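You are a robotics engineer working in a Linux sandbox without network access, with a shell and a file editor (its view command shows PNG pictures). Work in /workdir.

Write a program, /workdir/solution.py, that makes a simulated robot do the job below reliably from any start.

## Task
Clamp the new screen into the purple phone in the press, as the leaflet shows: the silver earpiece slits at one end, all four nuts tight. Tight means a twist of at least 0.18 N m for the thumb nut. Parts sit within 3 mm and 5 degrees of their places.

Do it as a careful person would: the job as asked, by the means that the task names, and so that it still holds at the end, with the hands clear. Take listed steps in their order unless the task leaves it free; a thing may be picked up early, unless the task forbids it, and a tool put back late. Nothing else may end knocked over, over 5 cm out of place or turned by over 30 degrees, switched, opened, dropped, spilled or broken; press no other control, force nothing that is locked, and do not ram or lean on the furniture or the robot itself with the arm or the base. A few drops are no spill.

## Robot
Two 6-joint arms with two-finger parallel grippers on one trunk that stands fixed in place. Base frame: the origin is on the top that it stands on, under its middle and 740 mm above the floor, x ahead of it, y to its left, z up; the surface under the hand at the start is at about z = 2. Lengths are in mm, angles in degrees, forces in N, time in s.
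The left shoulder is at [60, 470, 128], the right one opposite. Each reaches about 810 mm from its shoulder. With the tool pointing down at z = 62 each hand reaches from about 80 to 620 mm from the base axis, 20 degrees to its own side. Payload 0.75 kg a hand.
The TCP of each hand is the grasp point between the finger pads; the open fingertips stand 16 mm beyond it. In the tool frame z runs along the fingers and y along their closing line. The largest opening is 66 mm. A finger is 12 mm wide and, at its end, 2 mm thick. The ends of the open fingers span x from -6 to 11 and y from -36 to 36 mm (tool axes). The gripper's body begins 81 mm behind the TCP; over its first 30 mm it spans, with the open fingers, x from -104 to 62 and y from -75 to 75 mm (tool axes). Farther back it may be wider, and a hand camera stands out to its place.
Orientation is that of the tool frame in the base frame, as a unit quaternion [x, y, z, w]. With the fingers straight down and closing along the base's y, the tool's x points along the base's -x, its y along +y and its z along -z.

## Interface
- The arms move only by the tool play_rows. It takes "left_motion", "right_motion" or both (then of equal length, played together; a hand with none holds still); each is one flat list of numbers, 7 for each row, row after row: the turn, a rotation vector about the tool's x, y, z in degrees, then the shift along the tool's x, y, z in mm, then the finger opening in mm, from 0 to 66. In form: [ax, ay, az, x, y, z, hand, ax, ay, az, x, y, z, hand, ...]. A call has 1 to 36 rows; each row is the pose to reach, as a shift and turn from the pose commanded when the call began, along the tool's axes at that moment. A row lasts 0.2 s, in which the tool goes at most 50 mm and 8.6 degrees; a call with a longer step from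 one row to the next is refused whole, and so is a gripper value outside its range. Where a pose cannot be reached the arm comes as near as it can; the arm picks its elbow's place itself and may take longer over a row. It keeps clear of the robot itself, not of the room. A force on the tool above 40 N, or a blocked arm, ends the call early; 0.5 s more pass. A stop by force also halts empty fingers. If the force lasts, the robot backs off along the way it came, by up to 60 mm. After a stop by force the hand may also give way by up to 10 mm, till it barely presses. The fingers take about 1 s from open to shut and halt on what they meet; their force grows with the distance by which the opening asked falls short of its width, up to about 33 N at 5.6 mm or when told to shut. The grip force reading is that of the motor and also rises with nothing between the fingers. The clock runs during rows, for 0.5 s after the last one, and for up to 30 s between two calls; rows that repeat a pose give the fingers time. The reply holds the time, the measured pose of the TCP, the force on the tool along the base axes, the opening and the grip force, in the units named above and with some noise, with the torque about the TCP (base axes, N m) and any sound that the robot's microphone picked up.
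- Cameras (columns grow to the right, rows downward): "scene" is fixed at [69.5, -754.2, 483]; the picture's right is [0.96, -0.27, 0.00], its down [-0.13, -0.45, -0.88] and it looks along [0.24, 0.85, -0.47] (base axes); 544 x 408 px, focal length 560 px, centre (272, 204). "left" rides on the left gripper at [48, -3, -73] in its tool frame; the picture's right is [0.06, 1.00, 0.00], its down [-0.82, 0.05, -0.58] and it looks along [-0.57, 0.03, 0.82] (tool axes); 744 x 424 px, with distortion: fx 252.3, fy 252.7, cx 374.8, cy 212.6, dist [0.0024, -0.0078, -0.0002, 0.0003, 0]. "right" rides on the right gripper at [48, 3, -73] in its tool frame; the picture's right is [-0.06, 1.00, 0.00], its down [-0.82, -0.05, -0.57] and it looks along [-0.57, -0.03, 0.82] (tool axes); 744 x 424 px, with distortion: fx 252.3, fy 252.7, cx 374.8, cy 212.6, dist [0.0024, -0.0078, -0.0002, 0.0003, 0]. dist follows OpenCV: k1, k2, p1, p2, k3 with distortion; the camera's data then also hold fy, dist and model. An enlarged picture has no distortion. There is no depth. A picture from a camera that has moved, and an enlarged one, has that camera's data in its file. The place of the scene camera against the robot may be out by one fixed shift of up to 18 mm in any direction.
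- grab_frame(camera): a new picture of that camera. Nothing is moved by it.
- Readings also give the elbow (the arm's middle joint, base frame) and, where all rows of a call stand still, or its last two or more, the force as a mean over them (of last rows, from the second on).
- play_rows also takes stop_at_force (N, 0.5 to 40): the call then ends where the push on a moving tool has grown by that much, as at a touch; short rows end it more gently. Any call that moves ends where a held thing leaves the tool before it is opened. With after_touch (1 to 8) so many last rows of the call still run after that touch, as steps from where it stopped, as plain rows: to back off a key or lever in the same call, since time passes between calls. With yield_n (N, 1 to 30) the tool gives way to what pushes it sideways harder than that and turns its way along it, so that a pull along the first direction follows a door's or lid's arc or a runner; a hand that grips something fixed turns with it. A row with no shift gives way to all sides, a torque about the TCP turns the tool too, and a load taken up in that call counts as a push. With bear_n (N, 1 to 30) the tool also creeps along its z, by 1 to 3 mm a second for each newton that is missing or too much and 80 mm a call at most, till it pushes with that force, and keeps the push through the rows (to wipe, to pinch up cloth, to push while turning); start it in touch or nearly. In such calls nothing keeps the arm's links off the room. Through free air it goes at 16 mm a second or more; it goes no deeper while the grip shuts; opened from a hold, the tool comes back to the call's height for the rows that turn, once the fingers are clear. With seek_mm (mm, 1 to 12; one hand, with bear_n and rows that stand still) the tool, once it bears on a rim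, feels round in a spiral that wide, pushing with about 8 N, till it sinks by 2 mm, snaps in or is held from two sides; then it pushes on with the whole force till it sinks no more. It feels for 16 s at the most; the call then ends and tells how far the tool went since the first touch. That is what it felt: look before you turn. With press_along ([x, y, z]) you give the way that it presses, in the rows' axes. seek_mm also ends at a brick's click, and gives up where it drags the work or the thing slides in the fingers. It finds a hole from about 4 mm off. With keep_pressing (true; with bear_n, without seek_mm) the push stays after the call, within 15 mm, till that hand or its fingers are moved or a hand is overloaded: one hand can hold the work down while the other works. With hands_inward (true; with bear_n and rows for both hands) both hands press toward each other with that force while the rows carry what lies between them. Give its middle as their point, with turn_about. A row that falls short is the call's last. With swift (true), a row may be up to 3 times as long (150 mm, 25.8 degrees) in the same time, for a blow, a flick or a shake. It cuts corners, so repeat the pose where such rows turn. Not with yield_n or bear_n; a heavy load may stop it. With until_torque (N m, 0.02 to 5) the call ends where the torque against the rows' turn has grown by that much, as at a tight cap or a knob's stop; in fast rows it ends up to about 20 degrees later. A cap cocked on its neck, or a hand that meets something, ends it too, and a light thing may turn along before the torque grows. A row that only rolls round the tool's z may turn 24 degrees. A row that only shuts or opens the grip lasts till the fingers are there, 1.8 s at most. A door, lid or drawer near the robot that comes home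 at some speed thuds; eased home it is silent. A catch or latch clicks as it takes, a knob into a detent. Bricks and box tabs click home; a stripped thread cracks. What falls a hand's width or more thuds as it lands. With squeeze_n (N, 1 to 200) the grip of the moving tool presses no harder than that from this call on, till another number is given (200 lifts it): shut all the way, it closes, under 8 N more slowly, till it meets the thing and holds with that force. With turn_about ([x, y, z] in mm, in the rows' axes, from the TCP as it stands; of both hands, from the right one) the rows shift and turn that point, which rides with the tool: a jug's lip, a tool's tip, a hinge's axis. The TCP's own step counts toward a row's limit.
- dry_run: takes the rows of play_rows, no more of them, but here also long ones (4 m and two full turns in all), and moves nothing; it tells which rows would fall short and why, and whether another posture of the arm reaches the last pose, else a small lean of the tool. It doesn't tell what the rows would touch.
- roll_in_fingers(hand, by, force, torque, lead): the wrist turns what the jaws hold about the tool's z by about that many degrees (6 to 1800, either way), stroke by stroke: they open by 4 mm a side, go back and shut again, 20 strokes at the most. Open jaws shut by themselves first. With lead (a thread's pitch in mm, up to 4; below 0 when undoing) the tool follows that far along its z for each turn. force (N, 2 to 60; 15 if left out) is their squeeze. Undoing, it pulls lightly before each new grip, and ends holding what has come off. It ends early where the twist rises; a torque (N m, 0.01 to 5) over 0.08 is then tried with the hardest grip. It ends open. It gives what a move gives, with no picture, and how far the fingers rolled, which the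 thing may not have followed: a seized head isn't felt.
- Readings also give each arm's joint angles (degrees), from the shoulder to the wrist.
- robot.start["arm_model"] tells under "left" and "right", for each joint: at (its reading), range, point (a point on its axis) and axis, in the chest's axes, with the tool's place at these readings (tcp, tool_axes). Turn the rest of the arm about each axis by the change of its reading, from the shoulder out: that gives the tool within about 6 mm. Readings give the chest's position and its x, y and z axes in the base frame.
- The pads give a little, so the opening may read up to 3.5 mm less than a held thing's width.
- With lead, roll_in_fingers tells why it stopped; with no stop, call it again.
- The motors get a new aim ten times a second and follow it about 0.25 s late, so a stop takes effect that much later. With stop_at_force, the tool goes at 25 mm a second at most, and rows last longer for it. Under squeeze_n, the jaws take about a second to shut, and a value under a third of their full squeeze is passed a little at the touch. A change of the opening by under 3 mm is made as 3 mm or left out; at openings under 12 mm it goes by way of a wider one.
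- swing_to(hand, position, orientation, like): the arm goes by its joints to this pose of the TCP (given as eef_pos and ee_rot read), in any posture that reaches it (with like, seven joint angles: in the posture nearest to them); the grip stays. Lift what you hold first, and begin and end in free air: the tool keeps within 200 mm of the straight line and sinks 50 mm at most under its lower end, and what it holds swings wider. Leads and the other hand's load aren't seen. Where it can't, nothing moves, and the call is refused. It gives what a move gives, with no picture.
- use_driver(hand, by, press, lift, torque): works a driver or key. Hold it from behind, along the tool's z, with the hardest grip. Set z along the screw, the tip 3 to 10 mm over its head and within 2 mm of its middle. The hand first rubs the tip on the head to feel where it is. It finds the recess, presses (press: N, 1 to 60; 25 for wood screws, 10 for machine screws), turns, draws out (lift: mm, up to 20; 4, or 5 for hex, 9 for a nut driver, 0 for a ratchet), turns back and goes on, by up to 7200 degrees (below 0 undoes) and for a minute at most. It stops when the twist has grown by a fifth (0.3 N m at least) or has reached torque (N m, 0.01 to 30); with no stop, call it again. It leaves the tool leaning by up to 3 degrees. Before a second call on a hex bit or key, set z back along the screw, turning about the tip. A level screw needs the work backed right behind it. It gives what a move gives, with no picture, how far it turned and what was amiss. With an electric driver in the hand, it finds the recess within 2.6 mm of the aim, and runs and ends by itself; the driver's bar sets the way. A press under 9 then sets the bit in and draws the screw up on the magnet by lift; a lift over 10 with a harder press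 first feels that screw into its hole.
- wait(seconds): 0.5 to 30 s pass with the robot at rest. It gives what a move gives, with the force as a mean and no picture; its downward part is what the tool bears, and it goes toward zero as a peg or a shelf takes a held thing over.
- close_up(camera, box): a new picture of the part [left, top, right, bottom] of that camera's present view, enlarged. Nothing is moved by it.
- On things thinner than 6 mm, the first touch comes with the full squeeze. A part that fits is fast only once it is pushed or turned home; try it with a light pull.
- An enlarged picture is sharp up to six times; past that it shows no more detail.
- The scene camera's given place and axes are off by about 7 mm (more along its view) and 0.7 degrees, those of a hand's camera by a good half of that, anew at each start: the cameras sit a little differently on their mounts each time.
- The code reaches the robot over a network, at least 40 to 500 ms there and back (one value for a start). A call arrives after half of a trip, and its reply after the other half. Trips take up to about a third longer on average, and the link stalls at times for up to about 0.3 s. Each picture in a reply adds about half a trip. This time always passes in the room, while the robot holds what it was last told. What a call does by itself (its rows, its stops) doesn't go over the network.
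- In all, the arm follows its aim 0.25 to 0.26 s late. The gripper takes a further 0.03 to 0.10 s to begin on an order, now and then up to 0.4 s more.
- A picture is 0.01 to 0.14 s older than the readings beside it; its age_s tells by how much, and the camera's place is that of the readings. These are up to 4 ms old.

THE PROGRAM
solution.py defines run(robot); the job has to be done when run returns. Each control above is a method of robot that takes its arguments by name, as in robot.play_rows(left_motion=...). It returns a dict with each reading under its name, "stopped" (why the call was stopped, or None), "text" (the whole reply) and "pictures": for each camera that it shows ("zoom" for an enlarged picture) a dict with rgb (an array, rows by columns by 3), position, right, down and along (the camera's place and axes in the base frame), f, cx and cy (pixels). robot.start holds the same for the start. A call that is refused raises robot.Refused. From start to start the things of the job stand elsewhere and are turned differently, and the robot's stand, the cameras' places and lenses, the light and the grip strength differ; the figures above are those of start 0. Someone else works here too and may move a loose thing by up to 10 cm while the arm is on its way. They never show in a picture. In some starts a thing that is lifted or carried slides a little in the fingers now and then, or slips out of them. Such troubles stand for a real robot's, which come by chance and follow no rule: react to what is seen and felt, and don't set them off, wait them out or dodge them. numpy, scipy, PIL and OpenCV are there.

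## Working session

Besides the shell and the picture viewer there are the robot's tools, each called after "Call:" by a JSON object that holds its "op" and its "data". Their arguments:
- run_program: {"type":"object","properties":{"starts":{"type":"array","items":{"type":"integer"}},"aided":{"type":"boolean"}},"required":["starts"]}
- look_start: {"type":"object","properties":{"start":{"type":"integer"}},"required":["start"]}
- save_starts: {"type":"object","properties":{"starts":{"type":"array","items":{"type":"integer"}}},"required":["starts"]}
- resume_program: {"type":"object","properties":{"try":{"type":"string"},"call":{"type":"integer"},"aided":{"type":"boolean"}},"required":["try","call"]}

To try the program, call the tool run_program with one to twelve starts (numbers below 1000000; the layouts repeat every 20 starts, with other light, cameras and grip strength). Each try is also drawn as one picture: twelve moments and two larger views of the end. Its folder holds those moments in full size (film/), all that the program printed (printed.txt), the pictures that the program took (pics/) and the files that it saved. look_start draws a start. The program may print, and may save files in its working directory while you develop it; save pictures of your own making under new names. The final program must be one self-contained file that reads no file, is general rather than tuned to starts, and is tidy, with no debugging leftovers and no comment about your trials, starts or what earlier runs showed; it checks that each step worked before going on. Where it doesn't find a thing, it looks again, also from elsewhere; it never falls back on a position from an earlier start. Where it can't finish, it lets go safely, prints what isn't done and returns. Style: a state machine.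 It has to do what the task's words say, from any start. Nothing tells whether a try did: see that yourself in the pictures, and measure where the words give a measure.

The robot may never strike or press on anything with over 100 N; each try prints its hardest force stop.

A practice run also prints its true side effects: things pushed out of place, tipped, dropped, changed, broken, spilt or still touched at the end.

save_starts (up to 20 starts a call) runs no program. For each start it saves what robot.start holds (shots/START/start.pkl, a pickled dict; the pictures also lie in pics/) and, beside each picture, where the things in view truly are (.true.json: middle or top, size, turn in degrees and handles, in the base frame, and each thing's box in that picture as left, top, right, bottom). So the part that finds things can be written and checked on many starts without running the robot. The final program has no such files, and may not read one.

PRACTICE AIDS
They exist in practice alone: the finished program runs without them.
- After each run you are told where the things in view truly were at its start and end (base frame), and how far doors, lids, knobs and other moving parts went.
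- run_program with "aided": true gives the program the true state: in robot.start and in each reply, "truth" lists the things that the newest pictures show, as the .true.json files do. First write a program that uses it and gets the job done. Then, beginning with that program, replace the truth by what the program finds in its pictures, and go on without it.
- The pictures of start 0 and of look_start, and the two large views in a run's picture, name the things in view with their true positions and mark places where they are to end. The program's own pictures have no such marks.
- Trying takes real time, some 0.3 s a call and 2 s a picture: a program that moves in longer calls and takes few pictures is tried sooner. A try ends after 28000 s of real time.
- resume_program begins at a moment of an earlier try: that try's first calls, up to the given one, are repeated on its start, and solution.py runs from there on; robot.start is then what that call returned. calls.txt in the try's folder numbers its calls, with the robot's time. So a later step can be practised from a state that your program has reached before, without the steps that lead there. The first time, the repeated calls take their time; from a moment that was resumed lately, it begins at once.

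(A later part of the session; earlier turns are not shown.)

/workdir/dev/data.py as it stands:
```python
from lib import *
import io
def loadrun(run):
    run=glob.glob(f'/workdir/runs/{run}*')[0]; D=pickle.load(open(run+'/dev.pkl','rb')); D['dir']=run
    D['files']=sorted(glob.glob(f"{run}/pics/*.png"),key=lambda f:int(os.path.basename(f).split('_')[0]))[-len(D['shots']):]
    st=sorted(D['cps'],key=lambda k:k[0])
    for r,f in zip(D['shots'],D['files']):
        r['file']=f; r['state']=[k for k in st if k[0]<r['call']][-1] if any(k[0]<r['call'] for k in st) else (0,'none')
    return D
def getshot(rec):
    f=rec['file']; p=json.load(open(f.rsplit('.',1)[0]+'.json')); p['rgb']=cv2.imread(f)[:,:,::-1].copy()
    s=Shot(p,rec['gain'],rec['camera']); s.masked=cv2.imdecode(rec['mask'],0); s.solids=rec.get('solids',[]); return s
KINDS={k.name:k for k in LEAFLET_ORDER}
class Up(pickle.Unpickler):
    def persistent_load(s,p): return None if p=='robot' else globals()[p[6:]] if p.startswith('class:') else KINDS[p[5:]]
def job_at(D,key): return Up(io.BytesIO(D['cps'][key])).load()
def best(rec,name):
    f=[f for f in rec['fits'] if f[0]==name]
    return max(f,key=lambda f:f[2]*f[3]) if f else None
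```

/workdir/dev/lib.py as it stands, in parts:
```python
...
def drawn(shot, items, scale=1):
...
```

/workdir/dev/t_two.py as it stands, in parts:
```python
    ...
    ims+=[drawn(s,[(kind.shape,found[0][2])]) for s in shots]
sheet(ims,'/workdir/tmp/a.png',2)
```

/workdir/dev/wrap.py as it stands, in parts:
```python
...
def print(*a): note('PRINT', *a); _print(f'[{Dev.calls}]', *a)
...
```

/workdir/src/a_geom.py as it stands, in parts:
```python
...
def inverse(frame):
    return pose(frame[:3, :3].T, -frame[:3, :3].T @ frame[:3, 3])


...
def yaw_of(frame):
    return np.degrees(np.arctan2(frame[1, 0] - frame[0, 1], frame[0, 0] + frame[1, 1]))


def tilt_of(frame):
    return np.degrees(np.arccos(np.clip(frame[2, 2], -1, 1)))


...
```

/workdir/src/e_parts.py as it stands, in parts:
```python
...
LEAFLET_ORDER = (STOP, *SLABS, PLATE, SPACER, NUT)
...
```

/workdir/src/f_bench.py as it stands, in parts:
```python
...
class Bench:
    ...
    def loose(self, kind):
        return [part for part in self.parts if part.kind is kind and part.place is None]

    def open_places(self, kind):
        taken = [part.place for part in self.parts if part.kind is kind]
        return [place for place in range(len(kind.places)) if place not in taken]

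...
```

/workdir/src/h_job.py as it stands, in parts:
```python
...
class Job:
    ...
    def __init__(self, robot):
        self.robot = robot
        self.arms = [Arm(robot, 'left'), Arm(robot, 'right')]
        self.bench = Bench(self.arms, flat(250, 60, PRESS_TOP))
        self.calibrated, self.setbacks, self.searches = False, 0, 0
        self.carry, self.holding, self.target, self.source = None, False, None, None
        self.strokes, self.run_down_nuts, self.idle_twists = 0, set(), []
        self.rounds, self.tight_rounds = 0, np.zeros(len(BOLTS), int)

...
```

Call:
{"op": "run_program", "data": {"starts": [73,74,75,76,77,78,79,80,81,82,83,84]}}

```text
start 73: the program ran to its end; ended at 341 s after 209 calls; force stops 0; side effects: none; picture: runs/044_start73/film.png
truly, at the start (base frame, mm): corner stop middle [116.0, 246.0, 8.0], turned 136.0 degrees; corner stop middle [176.0, 168.0, 8.0], turned -76.0 degrees; corner stop middle [106.0, 183.0, 7.0], turned 129.0 degrees; corner stop middle [208.0, 231.0, 8.0], turned 151.0 degrees; base pad middle [321.0, 106.0, 12.0], turned -81.0 degrees; glued phone body middle [335.0, 236.0, 6.0], turned -5.0 degrees; new screen middle [320.0, -42.0, 10.0], turned -90.0 degrees; top pad middle [283.0, -227.0, 6.0], turned -101.0 degrees; pressure plate middle [121.0, -244.0, 20.0], turned 2.0 degrees; nylon spacer middle [397.0, 153.0, 7.0], turned -129.0 degrees; nylon spacer middle [311.0, 350.0, 5.0], turned 176.0 degrees; nylon spacer middle [244.0, 279.0, 7.0], turned -82.0 degrees; nylon spacer middle [387.0, 109.0, 7.0], turned -77.0 degrees; thumb nut middle [395.0, -12.0, 9.0], turned 81.0 degrees; thumb nut middle [407.0, -97.0, 9.0], turned 178.0 degrees; thumb nut middle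 [395.0, -166.0, 9.0], turned -134.0 degrees
truly, at the end (base frame, mm): corner stop middle [169.0, -35.0, 24.0], turned 180.0 degrees; corner stop middle [232.0, -35.0, 24.0], turned -90.0 degrees; corner stop middle [231.0, 94.0, 24.0], turned 0.0 degrees; corner stop middle [169.0, 94.0, 24.0], turned 90.0 degrees; base pad middle [268.0, 58.0, 27.0], turned 89.0 degrees; glued phone body middle [335.0, 236.0, 6.0], turned -5.0 degrees; new screen middle [320.0, -42.0, 10.0], turned -90.0 degrees; top pad middle [283.0, -227.0, 6.0], turned -101.0 degrees; pressure plate middle [121.0, -244.0, 20.0], turned 2.0 degrees; nylon spacer middle [397.0, 153.0, 7.0], turned -129.0 degrees; nylon spacer middle [311.0, 350.0, 5.0], turned 176.0 degrees; nylon spacer middle [244.0, 279.0, 7.0], turned -82.0 degrees; nylon spacer middle [387.0, 109.0, 7.0], turned -77.0 degrees; thumb nut middle [395.0, -12.0, 9.0], turned 81.0 degrees; thumb nut middle [407.0, -97.0, 9.0], turned 178.0 degrees; thumb nut middle [395.0, -166.0, 9.0], turned -134.0 degrees
[186] Setback in bring: INJECTED drop of base pad at [51. 33. 52.]
[189] Looking for the base pad again.
[209] Not done: 1 x base pad to place, 1 x phone to place, 1 x screen to place, 1 x top pad to place, 1 x pressure plate to place, 4 x spacer to place, 4 x thumb nut to place, 4 x thumb nut to tighten.
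calls 209 sim 341 real 628 cpu 29

start 74: the program ran to its end; ended at 586 s after 269 calls; force stops 0; side effects: none; picture: runs/044_start74/film.png
truly, at the start (base frame, mm): corner stop middle [285.0, 324.0, 8.0], turned -121.0 degrees; corner stop middle [174.0, 365.0, 8.0], turned 67.0 degrees; corner stop middle [184.0, 286.0, 8.0], turned 6.0 degrees; corner stop middle [237.0, 364.0, 8.0], turned -87.0 degrees; base pad middle [370.0, 202.0, 12.0], turned -90.0 degrees; glued phone body middle [356.0, 364.0, 6.0], turned -86.0 degrees; new screen middle [370.0, 58.0, 10.0], turned -90.0 degrees; top pad middle [424.0, -173.0, 6.0], turned -129.0 degrees; pressure plate middle [230.0, -144.0, 20.0], turned -1.0 degrees; nylon spacer middle [446.0, 273.0, 7.0], turned 78.0 degrees; nylon spacer middle [285.0, 394.0, 7.0], turned -109.0 degrees; nylon spacer middle [455.0, 185.0, 7.0], turned -135.0 degrees; nylon spacer middle [427.0, 349.0, 7.0], turned 61.0 degrees; thumb nut middle [449.0, 111.0, 9.0], turned -74.0 degrees; thumb nut middle [441.0, 58.0, 9.0], turned -96.0 degrees; thumb nut middle [457.0, 6.0, 9.0], turned -155.0 degrees
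truly, at the end (base frame, mm): corner stop middle [219.0, 195.0, 24.0], turned 90.0 degrees; corner stop middle [281.0, 65.0, 24.0], turned -90.0 degrees; corner stop middle [281.0, 195.0, 24.0], turned 0.0 degrees; corner stop middle [219.0, 66.0, 24.0], turned 180.0 degrees; base pad middle [313.0, 163.0, 30.0], turned -90.0 degrees; glued phone body middle [356.0, 364.0, 6.0], turned -86.0 degrees; new screen middle [370.0, 58.0, 10.0], turned -90.0 degrees; top pad middle [424.0, -173.0, 6.0], turned -129.0 degrees; pressure plate middle [230.0, -144.0, 20.0], turned -1.0 degrees; nylon spacer middle [446.0, 273.0, 7.0], turned 78.0 degrees; nylon spacer middle [285.0, 394.0, 7.0], turned -109.0 degrees; nylon spacer middle [455.0, 185.0, 7.0], turned -135.0 degrees; nylon spacer middle [427.0, 349.0, 7.0], turned 61.0 degrees; thumb nut middle [449.0, 111.0, 9.0], turned -74.0 degrees; thumb nut middle [441.0, 58.0, 9.0], turned -96.0 degrees; thumb nut middle [457.0, 6.0, 9.0], turned -155.0 degrees
[195] Setback in bring: INJECTED drop of base pad at [64. 32. 55.]
[203] Setback in bring: INJECTED drop of base pad at [125.  67.  56.]
[206] Looking for the base pad again.
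[269] Not done: 1 x base pad to place, 1 x phone to place, 1 x screen to place, 1 x top pad to place, 1 x pressure plate to place, 4 x spacer to place, 4 x thumb nut to place, 4 x thumb nut to tighten.
calls 269 sim 586 real 979 cpu 49

start 75: the program ran to its end; ended at 1339 s after 755 calls; force stops 7, the hardest at 48 N; side effects: none; picture: runs/044_start75/film.png
truly, at the start (base frame, mm): corner stop middle [115.0, 254.0, 8.0], turned 63.0 degrees; corner stop middle [103.0, 142.0, 7.0], turned -137.0 degrees; corner stop middle [169.0, 223.0, 8.0], turned -14.0 degrees; corner stop middle [106.0, -13.0, 7.0], turned -12.0 degrees; base pad middle [320.0, 152.0, 12.0], turned -90.0 degrees; glued phone body middle [352.0, 308.0, 6.0], turned -108.0 degrees; new screen middle [320.0, 8.0, 10.0], turned -90.0 degrees; top pad middle [337.0, -189.0, 6.0], turned -78.0 degrees; pressure plate middle [169.0, -183.0, 20.0], turned 34.0 degrees; nylon spacer middle [141.0, 360.0, 7.0], turned -11.0 degrees; nylon spacer middle [386.0, 179.0, 7.0], turned 143.0 degrees; nylon spacer middle [179.0, 319.0, 7.0], turned -114.0 degrees; nylon spacer middle [221.0, 258.0, 7.0], turned -112.0 degrees; thumb nut middle [394.0, 129.0, 9.0], turned -114.0 degrees; thumb nut middle [385.0, 56.0, 9.0], turned -103.0 degrees; thumb nut middle [379.0, -38.0, 9.0], turned -92.0 degrees
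truly, at the end (base frame, mm): corner stop middle [170.0, 142.0, 24.0], turned 89.0 degrees; corner stop middle [168.0, 14.0, 24.0], turned 180.0 degrees; corner stop middle [231.0, 13.0, 24.0], turned -91.0 degrees; base pad middle [236.0, 183.0, 23.0], turned -78.0 degrees; glued phone body middle [352.0, 308.0, 6.0], turned -108.0 degrees; new screen middle [320.0, 8.0, 10.0], turned -90.0 degrees; top pad middle [337.0, -189.0, 6.0], turned -78.0 degrees; pressure plate middle [169.0, -183.0, 20.0], turned 34.0 degrees; nylon spacer middle [141.0, 360.0, 7.0], turned -11.0 degrees; nylon spacer middle [386.0, 179.0, 7.0], turned 143.0 degrees; nylon spacer middle [179.0, 319.0, 7.0], turned -114.0 degrees; nylon spacer middle [225.0, 269.0, 7.0], turned -92.0 degrees; thumb nut middle [394.0, 129.0, 9.0], turned -114.0 degrees; thumb nut middle [385.0, 56.0, 9.0], turned -103.0 degrees; thumb nut middle [379.0, -38.0, 9.0], turned -92.0 degrees; thumb nut middle [366.0, -89.0, 9.0], turned 154.0 degrees
[202] Setback in bring: INJECTED drop of base pad at [43. 29. 56.]
[208] Setback in bring: INJECTED drop of base pad at [52. 30. 57.]
[211] Looking for the base pad again.
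[265] Setback in drag: the left arm was stopped: stopped in row 3 (left hand): the force on the tool passed its limit at 40 N (the readings are from after the stop); the commanded pose is now the measured one
[270] Looking for the base pad again.
[339] Setback in drag: the left arm was stopped: stopped in row 3 (left hand): the force on the tool passed its limit at 40 N (the readings are from after the stop); the commanded pose is now the measured one
[344] Looking for the base pad again.
[529] Setback in drag: the left arm was stopped: stopped in row 3 (left hand): the force on the tool passed its limit at 41 N (the readings are from after the stop); the commanded pose is now the measured one
[561] Setback in drag: the left arm was stopped: stopped in row 3 (left hand): the force on the tool passed its limit at 40 N (the readings are from after the stop); the commanded pose is now the measured one
[662] Setback in drag: the left arm was stopped: stopped in row 2 (left hand): the force on the tool passed its limit at 40 N (the readings are from after the stop); the commanded pose is now the measured one
[714] Setback in drag: the left arm was stopped: stopped in row 3 (left hand): the force on the tool passed its limit at 40 N (the readings are from after the stop); the commanded pose is now the measured one
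[755] Not done: 1 x base pad to place, 1 x phone to place, 1 x screen to place, 1 x top pad to place, 1 x pressure plate to place, 4 x spacer to place, 4 x thumb nut to place, 4 x thumb nut to tighten.
calls 755 sim 1339 real 2749 cpu 149

start 76: the program ran to its end; ended at 379 s after 213 calls; force stops 0; side effects: none; picture: runs/044_start76/film.png
truly, at the start (base frame, mm): corner stop middle [454.0, 323.0, 8.0], turned 110.0 degrees; corner stop middle [279.0, 294.0, 8.0], turned -171.0 degrees; corner stop middle [234.0, 216.0, 8.0], turned 15.0 degrees; corner stop middle [514.0, 308.0, 8.0], turned 88.0 degrees; base pad middle [425.0, 113.0, 12.0], turned -90.0 degrees; glued phone body middle [440.0, 248.0, 6.0], turned 0.0 degrees; new screen middle [415.0, -37.0, 10.0], turned -89.0 degrees; top pad middle [403.0, -259.0, 6.0], turned -169.0 degrees; pressure plate middle [233.0, -187.0, 20.0], turned -37.0 degrees; nylon spacer middle [208.0, 265.0, 6.0], turned 100.0 degrees; nylon spacer middle [306.0, 206.0, 7.0], turned -142.0 degrees; nylon spacer middle [333.0, 307.0, 7.0], turned 92.0 degrees; nylon spacer middle [510.0, 135.0, 7.0], turned -65.0 degrees; thumb nut middle [488.0, 49.0, 9.0], turned -108.0 degrees; thumb nut middle [486.0, -26.0, 9.0], turned -95.0 degrees; thumb nut middle [405.0, -150.0, 9.0], turned -89.0 degrees
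truly, at the end (base frame, mm): corner stop middle [331.0, 94.0, 24.0], turned 0.0 degrees; corner stop middle [269.0, -34.0, 24.0], turned -180.0 degrees; corner stop middle [331.0, -34.0, 24.0], turned -90.0 degrees; corner stop middle [268.0, 94.0, 24.0], turned 90.0 degrees; base pad middle [541.0, 207.0, 24.0], turned -90.0 degrees; glued phone body middle [440.0, 248.0, 6.0], turned 0.0 degrees; new screen middle [415.0, -37.0, 10.0], turned -89.0 degrees; top pad middle [403.0, -259.0, 6.0], turned -169.0 degrees; pressure plate middle [233.0, -187.0, 20.0], turned -37.0 degrees; nylon spacer middle [208.0, 265.0, 6.0], turned 100.0 degrees; nylon spacer middle [306.0, 206.0, 7.0], turned -142.0 degrees; nylon spacer middle [333.0, 307.0, 7.0], turned 92.0 degrees; nylon spacer middle [510.0, 135.0, 7.0], turned -65.0 degrees; thumb nut middle [488.0, 49.0, 9.0], turned -108.0 degrees; thumb nut middle [486.0, -26.0, 9.0], turned -95.0 degrees; thumb nut middle [405.0, -150.0, 9.0], turned -89.0 degrees
[104] Looking for the corner stop again.
[203] Setback in bring: INJECTED drop of base pad at [242. 171.  51.]
[206] Looking for the base pad again.
[213] Not done: 1 x base pad to place, 1 x phone to place, 1 x screen to place, 1 x top pad to place, 1 x pressure plate to place, 4 x spacer to place, 4 x thumb nut to place, 4 x thumb nut to tighten.
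calls 213 sim 379 real 663 cpu 23

start 77: the program ran to its end; ended at 547 s after 293 calls; force stops 0; side effects: none; picture: runs/044_start77/film.png
truly, at the start (base frame, mm): corner stop middle [484.0, 215.0, 8.0], turned -2.0 degrees; corner stop middle [242.0, 369.0, 8.0], turned -23.0 degrees; corner stop middle [352.0, 400.0, 7.0], turned 165.0 degrees; corner stop middle [265.0, 221.0, 8.0], turned 148.0 degrees; base pad middle [418.0, 157.0, 12.0], turned -93.0 degrees; glued phone body middle [405.0, 302.0, 6.0], turned -90.0 degrees; new screen middle [420.0, 8.0, 10.0], turned -90.0 degrees; top pad middle [344.0, -140.0, 6.0], turned -88.0 degrees; pressure plate middle [213.0, -124.0, 20.0], turned 58.0 degrees; nylon spacer middle [535.0, 378.0, 5.0], turned -37.0 degrees; nylon spacer middle [290.0, 326.0, 7.0], turned 54.0 degrees; nylon spacer middle [493.0, 382.0, 7.0], turned -73.0 degrees; nylon spacer middle [291.0, 371.0, 7.0], turned -90.0 degrees; thumb nut middle [493.0, 115.0, 9.0], turned 127.0 degrees; thumb nut middle [485.0, 16.0, 9.0], turned -157.0 degrees; thumb nut middle [485.0, -46.0, 9.0], turned -82.0 degrees
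truly, at the end (base frame, mm): corner stop middle [332.0, 143.0, 24.0], turned 8.0 degrees; corner stop middle [331.0, 16.0, 24.0], turned -90.0 degrees; corner stop middle [269.0, 145.0, 24.0], turned 90.0 degrees; corner stop middle [269.0, 15.0, 24.0], turned 180.0 degrees; base pad middle [339.0, 104.0, 55.0], turned -94.0 degrees; glued phone body middle [405.0, 302.0, 6.0], turned -90.0 degrees; new screen middle [420.0, 8.0, 10.0], turned -90.0 degrees; top pad middle [344.0, -140.0, 6.0], turned -88.0 degrees; pressure plate middle [213.0, -124.0, 20.0], turned 58.0 degrees; nylon spacer middle [535.0, 378.0, 5.0], turned -37.0 degrees; nylon spacer middle [290.0, 326.0, 7.0], turned 54.0 degrees; nylon spacer middle [493.0, 382.0, 7.0], turned -73.0 degrees; nylon spacer middle [291.0, 371.0, 7.0], turned -90.0 degrees; thumb nut middle [493.0, 115.0, 9.0], turned 127.0 degrees; thumb nut middle [485.0, 16.0, 9.0], turned -157.0 degrees; thumb nut middle [485.0, -46.0, 9.0], turned -82.0 degrees
[194] Setback in bring: INJECTED drop of base pad at [34. 22. 54.]
[197] Looking for the base pad again.
[215] Setback in grasp: the fingers did not close on the base pad
[220] Looking for the base pad again.
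[293] Not done: 1 x base pad to place, 1 x phone to place, 1 x screen to place, 1 x top pad to place, 1 x pressure plate to place, 4 x spacer to place, 4 x thumb nut to place, 4 x thumb nut to tighten.
calls 293 sim 547 real 936 cpu 60

start 78: the program ran to its end; ended at 965 s after 518 calls; force stops 0; side effects: none; picture: runs/044_start78/film.png
truly, at the start (base frame, mm): corner stop middle [178.0, 352.0, 8.0], turned -176.0 degrees; corner stop middle [157.0, 271.0, 7.0], turned 89.0 degrees; corner stop middle [287.0, 337.0, 8.0], turned 38.0 degrees; corner stop middle [268.0, 271.0, 8.0], turned 164.0 degrees; base pad middle [370.0, 202.0, 12.0], turned -90.0 degrees; glued phone body middle [406.0, 445.0, 6.0], turned -83.0 degrees; new screen middle [374.0, 54.0, 10.0], turned -91.0 degrees; top pad middle [461.0, -179.0, 6.0], turned -153.0 degrees; pressure plate middle [155.0, -67.0, 19.0], turned -72.0 degrees; nylon spacer middle [462.0, 343.0, 7.0], turned -5.0 degrees; nylon spacer middle [434.0, 268.0, 7.0], turned 122.0 degrees; nylon spacer middle [422.0, 307.0, 7.0], turned 6.0 degrees; nylon spacer middle [455.0, 176.0, 7.0], turned 6.0 degrees; thumb nut middle [435.0, 129.0, 9.0], turned 168.0 degrees; thumb nut middle [307.0, -34.0, 9.0], turned -59.0 degrees; thumb nut middle [457.0, 4.0, 9.0], turned -93.0 degrees
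truly, at the end (base frame, mm): corner stop middle [219.0, 65.0, 24.0], turned 180.0 degrees; corner stop middle [219.0, 195.0, 24.0], turned 90.0 degrees; corner stop middle [281.0, 194.0, 24.0], turned 0.0 degrees; corner stop middle [281.0, 66.0, 24.0], turned -90.0 degrees; base pad middle [250.0, 131.0, 21.0], turned 90.0 degrees; glued phone body middle [250.0, 130.0, 27.0], turned -90.0 degrees; new screen middle [249.0, 131.0, 30.0], turned -90.0 degrees; top pad middle [249.0, 130.0, 35.0], turned 90.0 degrees; pressure plate middle [155.0, -67.0, 19.0], turned -72.0 degrees; nylon spacer middle [462.0, 343.0, 7.0], turned -5.0 degrees; nylon spacer middle [434.0, 268.0, 7.0], turned 122.0 degrees; nylon spacer middle [455.0, 176.0, 7.0], turned 6.0 degrees; thumb nut middle [435.0, 129.0, 9.0], turned 168.0 degrees; thumb nut middle [307.0, -34.0, 9.0], turned -59.0 degrees; thumb nut middle [457.0, 4.0, 9.0], turned -93.0 degrees; thumb nut middle [442.0, 65.0, 9.0], turned -100.0 degrees
[191] Setback in bring: INJECTED drop of base pad at [117.  69.  55.]
[198] Setback in bring: INJECTED drop of base pad at [97. 60. 45.]
[201] Looking for the base pad again.
[244] Setback in bring: INJECTED drop of phone at [116. 248.  53.]
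[247] Looking for the phone again.
[293] Setback in bring: INJECTED drop of screen at [ 49. -30.  55.]
[296] Looking for the screen again.
[323] Looking for the screen again.
[342] Setback in bring: INJECTED drop of screen at [ 40. -30.  56.]
[345] Looking for the screen again.
[387] Setback in bring: INJECTED drop of screen at [ 86. -44.  55.]
[390] Looking for the screen again.
[434] Setback in bring: INJECTED drop of top pad at [ 32. -90.  49.]
[437] Looking for the top pad again.
[461] Looking for the top pad again.
[494] The top pad does not sit well.
calls 518 sim 964 real 1683 cpu 109

start 79: the program ran to its end; ended at 375 s after 225 calls; force stops 0; side effects: none; picture: runs/044_start79/film.png
truly, at the start (base frame, mm): corner stop middle [397.0, 278.0, 8.0], turned -1.0 degrees; corner stop middle [384.0, 121.0, 8.0], turned -173.0 degrees; corner stop middle [253.0, 349.0, 7.0], turned -116.0 degrees; corner stop middle [162.0, 185.0, 8.0], turned 93.0 degrees; base pad middle [320.0, 102.0, 12.0], turned -90.0 degrees; glued phone body middle [293.0, 250.0, 6.0], turned -88.0 degrees; new screen middle [320.0, -42.0, 10.0], turned -90.0 degrees; top pad middle [270.0, -256.0, 6.0], turned -86.0 degrees; pressure plate middle [119.0, -220.0, 20.0], turned 91.0 degrees; nylon spacer middle [197.0, 326.0, 7.0], turned 9.0 degrees; nylon spacer middle [219.0, 285.0, 7.0], turned -100.0 degrees; nylon spacer middle [410.0, 69.0, 7.0], turned 113.0 degrees; nylon spacer middle [127.0, -105.0, 7.0], turned 105.0 degrees; thumb nut middle [394.0, 21.0, 9.0], turned -79.0 degrees; thumb nut middle [297.0, -159.0, 9.0], turned -117.0 degrees; thumb nut middle [396.0, -151.0, 9.0], turned 114.0 degrees
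truly, at the end (base frame, mm): corner stop middle [169.0, -35.0, 24.0], turned 180.0 degrees; corner stop middle [231.0, -34.0, 24.0], turned -90.0 degrees; corner stop middle [168.0, 94.0, 24.0], turned 90.0 degrees; base pad middle [222.0, 54.0, 42.0], turned -92.0 degrees; glued phone body middle [293.0, 250.0, 6.0], turned -88.0 degrees; new screen middle [320.0, -42.0, 10.0], turned -90.0 degrees; top pad middle [270.0, -256.0, 6.0], turned -86.0 degrees; pressure plate middle [119.0, -220.0, 20.0], turned 91.0 degrees; nylon spacer middle [197.0, 326.0, 7.0], turned 9.0 degrees; nylon spacer middle [219.0, 285.0, 7.0], turned -100.0 degrees; nylon spacer middle [410.0, 69.0, 7.0], turned 113.0 degrees; nylon spacer middle [127.0, -105.0, 7.0], turned 105.0 degrees; thumb nut middle [394.0, 21.0, 9.0], turned -79.0 degrees; thumb nut middle [297.0, -159.0, 9.0], turned -117.0 degrees; thumb nut middle [396.0, -151.0, 9.0], turned 114.0 degrees; thumb nut middle [333.0, -237.0, 9.0], turned 76.0 degrees
[161] Looking for the corner stop again.
[209] Setback in bring: INJECTED drop of base pad at [22. 19. 54.]
[215] Setback in bring: INJECTED drop of base pad at [34. 12. 55.]
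[218] Looking for the base pad again.
[225] Not done: 1 x base pad to place, 1 x phone to place, 1 x screen to place, 1 x top pad to place, 1 x pressure plate to place, 4 x spacer to place, 4 x thumb nut to place, 4 x thumb nut to tighten.
calls 225 sim 375 real 684 cpu 27

start 80: the program ran to its end; ended at 498 s after 254 calls; force stops 0; side effects: none; picture: runs/044_start80/film.png
truly, at the start (base frame, mm): corner stop middle [361.0, 214.0, 8.0], turned -88.0 degrees; corner stop middle [437.0, 104.0, 8.0], turned 122.0 degrees; corner stop middle [480.0, 288.0, 7.0], turned -128.0 degrees; corner stop middle [276.0, 224.0, 8.0], turned 40.0 degrees; base pad middle [365.0, 111.0, 12.0], turned -88.0 degrees; glued phone body middle [344.0, 328.0, 6.0], turned -96.0 degrees; new screen middle [369.0, -32.0, 10.0], turned -88.0 degrees; top pad middle [419.0, -248.0, 6.0], turned 160.0 degrees; pressure plate middle [175.0, -229.0, 20.0], turned -68.0 degrees; nylon spacer middle [444.0, 154.0, 7.0], turned 106.0 degrees; nylon spacer middle [221.0, 287.0, 7.0], turned -163.0 degrees; nylon spacer middle [244.0, -113.0, 7.0], turned -107.0 degrees; nylon spacer middle [321.0, -198.0, 7.0], turned -167.0 degrees; thumb nut middle [457.0, 49.0, 9.0], turned -97.0 degrees; thumb nut middle [460.0, -8.0, 9.0], turned -85.0 degrees; thumb nut middle [448.0, -65.0, 9.0], turned -121.0 degrees
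truly, at the end (base frame, mm): corner stop middle [218.0, 95.0, 24.0], turned 90.0 degrees; corner stop middle [219.0, -34.0, 24.0], turned -180.0 degrees; corner stop middle [281.0, -34.0, 24.0], turned -90.0 degrees; corner stop middle [282.0, 94.0, 24.0], turned 3.0 degrees; base pad middle [313.0, 61.0, 29.0], turned -90.0 degrees; glued phone body middle [344.0, 328.0, 6.0], turned -96.0 degrees; new screen middle [369.0, -32.0, 10.0], turned -88.0 degrees; top pad middle [419.0, -248.0, 6.0], turned 160.0 degrees; pressure plate middle [175.0, -229.0, 20.0], turned -68.0 degrees; nylon spacer middle [444.0, 154.0, 7.0], turned 106.0 degrees; nylon spacer middle [221.0, 287.0, 7.0], turned -163.0 degrees; nylon spacer middle [244.0, -113.0, 7.0], turned -107.0 degrees; nylon spacer middle [321.0, -198.0, 7.0], turned -167.0 degrees; thumb nut middle [457.0, 49.0, 9.0], turned -97.0 degrees; thumb nut middle [460.0, -8.0, 9.0], turned -85.0 degrees; thumb nut middle [448.0, -65.0, 9.0], turned -121.0 degrees
[205] Setback in bring: INJECTED drop of base pad at [12.  9. 53.]
[208] Looking for the base pad again.
[227] Setback in bring: INJECTED drop of base pad at [53. 39. 57.]
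[230] Looking for the base pad again.
[254] Not done: 1 x base pad to place, 1 x phone to place, 1 x screen to place, 1 x top pad to place, 1 x pressure plate to place, 4 x spacer to place, 4 x thumb nut to place, 4 x thumb nut to tighten.
calls 254 sim 498 real 875 cpu 45

start 81: the program ran to its end; ended at 463 s after 265 calls; force stops 0; side effects: none; picture: runs/044_start81/film.png
truly, at the start (base frame, mm): corner stop middle [401.0, 170.0, 8.0], turned 142.0 degrees; corner stop middle [116.0, 225.0, 8.0], turned 64.0 degrees; corner stop middle [231.0, 228.0, 8.0], turned -11.0 degrees; corner stop middle [172.0, 273.0, 8.0], turned -92.0 degrees; base pad middle [320.0, 102.0, 12.0], turned -90.0 degrees; glued phone body middle [309.0, 258.0, 6.0], turned -96.0 degrees; new screen middle [315.0, -41.0, 10.0], turned -90.0 degrees; top pad middle [283.0, -244.0, 6.0], turned -82.0 degrees; pressure plate middle [157.0, -213.0, 20.0], turned 105.0 degrees; nylon spacer middle [401.0, 6.0, 7.0], turned 16.0 degrees; nylon spacer middle [171.0, 226.0, 7.0], turned -106.0 degrees; nylon spacer middle [215.0, 178.0, 7.0], turned 154.0 degrees; nylon spacer middle [373.0, 241.0, 7.0], turned 36.0 degrees; thumb nut middle [399.0, 79.0, 9.0], turned -95.0 degrees; thumb nut middle [257.0, -142.0, 9.0], turned -86.0 degrees; thumb nut middle [393.0, -66.0, 9.0], turned -103.0 degrees
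truly, at the end (base frame, mm): corner stop middle [169.0, -34.0, 24.0], turned 180.0 degrees; corner stop middle [169.0, 94.0, 24.0], turned 90.0 degrees; corner stop middle [231.0, 94.0, 24.0], turned 0.0 degrees; corner stop middle [231.0, -34.0, 24.0], turned -90.0 degrees; base pad middle [266.0, 64.0, 28.0], turned -94.0 degrees; glued phone body middle [309.0, 258.0, 6.0], turned -96.0 degrees; new screen middle [315.0, -41.0, 10.0], turned -90.0 degrees; top pad middle [283.0, -244.0, 6.0], turned -82.0 degrees; pressure plate middle [157.0, -213.0, 20.0], turned 105.0 degrees; nylon spacer middle [401.0, 6.0, 7.0], turned 16.0 degrees; nylon spacer middle [171.0, 226.0, 7.0], turned -106.0 degrees; nylon spacer middle [215.0, 178.0, 7.0], turned 154.0 degrees; nylon spacer middle [373.0, 241.0, 7.0], turned 36.0 degrees; thumb nut middle [399.0, 79.0, 9.0], turned -95.0 degrees; thumb nut middle [257.0, -142.0, 9.0], turned -86.0 degrees; thumb nut middle [393.0, -66.0, 9.0], turned -103.0 degrees
[190] Setback in bring: INJECTED drop of base pad at [63. 32. 53.]
[198] Setback in bring: INJECTED drop of base pad at [109.  65.  55.]
[201] Looking for the base pad again.
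[252] Looking for the base pad again.
[265] Not done: 1 x base pad to place, 1 x phone to place, 1 x screen to place, 1 x top pad to place, 1 x pressure plate to place, 4 x spacer to place, 4 x thumb nut to place, 4 x thumb nut to tighten.
calls 265 sim 462 real 852 cpu 58

start 82: the program ran to its end; ended at 514 s after 271 calls; force stops 0; side effects: none; picture: runs/044_start82/film.png
truly, at the start (base frame, mm): corner stop middle [234.0, 175.0, 8.0], turned -46.0 degrees; corner stop middle [178.0, 213.0, 8.0], turned 15.0 degrees; corner stop middle [291.0, 187.0, 8.0], turned -30.0 degrees; corner stop middle [226.0, 279.0, 8.0], turned -153.0 degrees; base pad middle [370.0, 102.0, 12.0], turned -90.0 degrees; glued phone body middle [355.0, 252.0, 6.0], turned -90.0 degrees; new screen middle [370.0, -42.0, 10.0], turned -90.0 degrees; top pad middle [370.0, -185.0, 6.0], turned -90.0 degrees; pressure plate middle [226.0, -247.0, 20.0], turned 41.0 degrees; nylon spacer middle [275.0, 294.0, 7.0], turned -141.0 degrees; nylon spacer middle [428.0, 158.0, 7.0], turned 115.0 degrees; nylon spacer middle [440.0, 225.0, 7.0], turned -173.0 degrees; nylon spacer middle [415.0, 338.0, 7.0], turned -163.0 degrees; thumb nut middle [439.0, 37.0, 9.0], turned 131.0 degrees; thumb nut middle [449.0, -29.0, 9.0], turned -35.0 degrees; thumb nut middle [434.0, -178.0, 9.0], turned -71.0 degrees
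truly, at the end (base frame, mm): corner stop middle [282.0, -34.0, 24.0], turned -90.0 degrees; corner stop middle [219.0, 94.0, 24.0], turned 90.0 degrees; corner stop middle [281.0, 94.0, 24.0], turned 0.0 degrees; corner stop middle [218.0, -35.0, 24.0], turned -180.0 degrees; base pad middle [501.0, 155.0, 26.0], turned -90.0 degrees; glued phone body middle [355.0, 252.0, 6.0], turned -90.0 degrees; new screen middle [370.0, -42.0, 10.0], turned -90.0 degrees; top pad middle [370.0, -185.0, 6.0], turned -90.0 degrees; pressure plate middle [226.0, -247.0, 20.0], turned 41.0 degrees; nylon spacer middle [428.0, 158.0, 7.0], turned 115.0 degrees; thumb nut middle [439.0, 37.0, 9.0], turned 131.0 degrees; thumb nut middle [449.0, -29.0, 9.0], turned -35.0 degrees; thumb nut middle [434.0, -178.0, 9.0], turned -71.0 degrees; thumb nut middle [409.0, -285.0, 8.0], turned -84.0 degrees; mist bottle middle [300.0, -365.0, 50.0], turned -90.0 degrees; swab tube middle [245.0, -422.0, 36.0], turned -90.0 degrees
[202] Setback in bring: INJECTED drop of base pad at [243. 139.  61.]
[207] Setback in align: the base pad is not seen in the fingers
[210] Looking for the base pad again.
[271] Not done: 1 x base pad to place, 1 x phone to place, 1 x screen to place, 1 x top pad to place, 1 x pressure plate to place, 4 x spacer to place, 4 x thumb nut to place, 4 x thumb nut to tighten.
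calls 271 sim 514 real 868 cpu 38

start 83: the program ran to its end; ended at 1006 s after 573 calls; force stops 0; side effects: none; picture: runs/044_start83/film.png
truly, at the start (base frame, mm): corner stop middle [328.0, 293.0, 8.0], turned 89.0 degrees; corner stop middle [190.0, 284.0, 8.0], turned -52.0 degrees; corner stop middle [229.0, 447.0, 7.0], turned 94.0 degrees; corner stop middle [206.0, 363.0, 8.0], turned 140.0 degrees; base pad middle [370.0, 202.0, 12.0], turned -90.0 degrees; glued phone body middle [428.0, 436.0, 6.0], turned 100.0 degrees; new screen middle [374.0, 51.0, 10.0], turned -89.0 degrees; top pad middle [430.0, -185.0, 6.0], turned 143.0 degrees; pressure plate middle [241.0, -147.0, 20.0], turned -13.0 degrees; nylon spacer middle [254.0, 392.0, 7.0], turned 173.0 degrees; nylon spacer middle [431.0, 205.0, 7.0], turned 163.0 degrees; nylon spacer middle [260.0, 322.0, 7.0], turned -76.0 degrees; nylon spacer middle [286.0, 263.0, 7.0], turned 3.0 degrees; thumb nut middle [461.0, 86.0, 9.0], turned -92.0 degrees; thumb nut middle [324.0, -42.0, 9.0], turned -87.0 degrees; thumb nut middle [454.0, -17.0, 9.0], turned -84.0 degrees
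truly, at the end (base frame, mm): corner stop middle [281.0, 194.0, 24.0], turned 0.0 degrees; corner stop middle [219.0, 65.0, 24.0], turned 180.0 degrees; corner stop middle [281.0, 65.0, 24.0], turned -90.0 degrees; corner stop middle [219.0, 195.0, 24.0], turned 90.0 degrees; base pad middle [251.0, 129.0, 21.0], turned -90.0 degrees; glued phone body middle [251.0, 130.0, 27.0], turned -90.0 degrees; new screen middle [250.0, 130.0, 30.0], turned -90.0 degrees; top pad middle [250.0, 129.0, 35.0], turned 90.0 degrees; pressure plate middle [241.0, -147.0, 20.0], turned -13.0 degrees; nylon spacer middle [254.0, 392.0, 7.0], turned 173.0 degrees; nylon spacer middle [435.0, 204.0, 7.0], turned 161.0 degrees; nylon spacer middle [260.0, 322.0, 7.0], turned -76.0 degrees; thumb nut middle [461.0, 86.0, 9.0], turned -92.0 degrees; thumb nut middle [324.0, -42.0, 9.0], turned -87.0 degrees; thumb nut middle [454.0, -17.0, 9.0], turned -84.0 degrees; thumb nut middle [403.0, -49.0, 9.0], turned -105.0 degrees
[205] Setback in bring: INJECTED drop of base pad at [147.  83.  55.]
[208] Looking for the base pad again.
[227] Setback in bring: INJECTED drop of base pad at [98. 53. 42.]
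[230] Looking for the base pad again.
[296] Setback in bring: INJECTED drop of phone at [142. 217.  56.]
[299] Looking for the phone again.
[343] Setback in bring: INJECTED drop of screen at [ 56. -46.  57.]
[349] Setback in bring: INJECTED drop of screen at [ 26. -21.  58.]
[352] Looking for the screen again.
[394] Looking for the screen again.
[414] Setback in bring: INJECTED drop of screen at [ 60. -32.  57.]
[417] Looking for the screen again.
[437] Setback in grasp: the fingers did not close on the screen
[458] Looking for the screen again.
[521] Setback in bring: INJECTED drop of top pad at [-22. -28.  55.]
[524] Looking for the top pad again.
calls 573 sim 1006 real 1761 cpu 132

start 84: the program ran to its end; ended at 1161 s after 589 calls; force stops 0; side effects: none; picture: runs/044_start84/film.png
truly, at the start (base frame, mm): corner stop middle [170.0, -82.0, 8.0], turned 51.0 degrees; corner stop middle [153.0, 323.0, 8.0], turned 61.0 degrees; corner stop middle [177.0, 265.0, 8.0], turned 50.0 degrees; corner stop middle [212.0, 365.0, 8.0], turned 105.0 degrees; base pad middle [317.0, 158.0, 12.0], turned -86.0 degrees; glued phone body middle [317.0, 334.0, 6.0], turned -75.0 degrees; new screen middle [320.0, 8.0, 10.0], turned -90.0 degrees; top pad middle [423.0, -210.0, 6.0], turned 156.0 degrees; pressure plate middle [175.0, -199.0, 20.0], turned 105.0 degrees; nylon spacer middle [108.0, 236.0, 6.0], turned 44.0 degrees; nylon spacer middle [407.0, 366.0, 7.0], turned 160.0 degrees; nylon spacer middle [385.0, 165.0, 7.0], turned 23.0 degrees; nylon spacer middle [410.0, 212.0, 7.0], turned -157.0 degrees; thumb nut middle [401.0, 43.0, 9.0], turned -63.0 degrees; thumb nut middle [342.0, -91.0, 9.0], turned -98.0 degrees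; thumb nut middle [379.0, -43.0, 9.0], turned -79.0 degrees
truly, at the end (base frame, mm): corner stop middle [169.0, 16.0, 24.0], turned 179.0 degrees; corner stop middle [231.0, 16.0, 24.0], turned -88.0 degrees; corner stop middle [232.0, 144.0, 24.0], turned 4.0 degrees; corner stop middle [168.0, 144.0, 24.0], turned 88.0 degrees; glued phone body middle [201.0, 80.0, 27.0], turned -91.0 degrees; new screen middle [201.0, 79.0, 30.0], turned -91.0 degrees; top pad middle [200.0, 80.0, 35.0], turned 90.0 degrees; pressure plate middle [175.0, -199.0, 20.0], turned 105.0 degrees; nylon spacer middle [108.0, 236.0, 6.0], turned 44.0 degrees; nylon spacer middle [407.0, 366.0, 7.0], turned 160.0 degrees; nylon spacer middle [385.0, 165.0, 7.0], turned 23.0 degrees; nylon spacer middle [410.0, 212.0, 7.0], turned -157.0 degrees; thumb nut middle [401.0, 43.0, 9.0], turned -63.0 degrees; thumb nut middle [342.0, -91.0, 9.0], turned -98.0 degrees; thumb nut middle [379.0, -43.0, 9.0], turned -79.0 degrees; thumb nut middle [400.0, -108.0, 9.0], turned -90.0 degrees
[191] Setback in bring: INJECTED drop of base pad at [31. 18. 55.]
[194] Looking for the base pad again.
[213] Setback in grasp: the fingers did not close on the base pad
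[217] Looking for the base pad again.
[236] Setback in bring: INJECTED drop of base pad at [29. 25. 54.]
[242] Setback in bring: INJECTED drop of base pad at [36. 24. 55.]
[245] Looking for the base pad again.
[268] Looking for the base pad again.
[316] Setback in bring: INJECTED drop of phone at [112. 233.  56.]
[319] Looking for the phone again.
[369] Setback in bring: INJECTED drop of screen at [ 14. -10.  56.]
[372] Looking for the screen again.
[396] Setback in bring: INJECTED drop of screen at [130. -76.  61.]
[401] Setback in align: the screen is not seen in the fingers
[404] Looking for the screen again.
[478] Setback in bring: INJECTED drop of top pad at [ 72. -88.  53.]
[483] Setback in align: the top pad is not seen in the fingers
[486] Looking for the top pad again.
[532] Looking for the top pad again.
[558] Looking for the top pad again.
calls 589 sim 1161 real 2092 cpu 157
```

```bash
cd /workdir/dev; cat > t_end.py <<'E'
from data import *
ims=[]
for run in sys.argv[1:]:
    D=loadrun(run); key=[k for k in sorted(D['cps']) if k[1]=='choose'][-1]; j=job_at(D,key); b=j.bench
    kind=next(k for k in LEAFLET_ORDER if b.open_places(k))
    print(run,key,'setbacks',j.setbacks,[((inverse(b.press)@p.frame)[:3,3].round(),'tilt',round(tilt_of(p.frame)),'roll',round(np.degrees(np.arcsin(p.frame[2,1]))),'yaw',round(yaw_of(p.frame))) for p in b.loose(kind)])
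    recs=[r for r in D['shots'] if any(f[0]==kind.name for f in r['fits'])]; r=recs[-1]; f=best(r,kind.name)
    im=cv2.resize(drawn(getshot(r),[(kind.shape,p.frame) for p in b.loose(kind)] or [(kind.shape,f[1])]),(620,353))
    cv2.putText(im,f"{run}:{r['call']} q{f[2]:.2f}",(4,16),0,0.55,(255,255,0),2); ims.append(im)
ims+=[ims[0]*0]*(-len(ims)%3)
cv2.imwrite('/workdir/tmp/a.png',np.vstack([np.hstack(ims[k:k+3]) for k in range(0,len(ims),3)])[:,:,::-1])
E
python3 t_end.py 044_start73 044_start74 044_start75 044_start77 044_start79 044_start80 044_start81
```

```text
044_start73 (208, 'choose') setbacks 3 [(array([53., 23., 12.]), 'tilt', 66, 'roll', 66, 'yaw', 91)]
044_start74 (268, 'choose') setbacks 2 [(array([58., 34.,  3.]), 'tilt', 61, 'roll', -61, 'yaw', -91)]
044_start75 (754, 'choose') setbacks 40 [(array([ 34., 103.,   3.]), 'tilt', 17, 'roll', -1, 'yaw', -78)]
044_start77 (292, 'choose') setbacks 4 []
044_start79 (224, 'choose') setbacks 2 [(array([25., 23., 21.]), 'tilt', 45, 'roll', -45, 'yaw', 88)]
044_start80 (253, 'choose') setbacks 2 [(array([61., 31.,  2.]), 'tilt', 60, 'roll', -60, 'yaw', -89)]
044_start81 (264, 'choose') setbacks 5 [(array([63., 34., 10.]), 'tilt', 58, 'roll', 58, 'yaw', 86)]
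```

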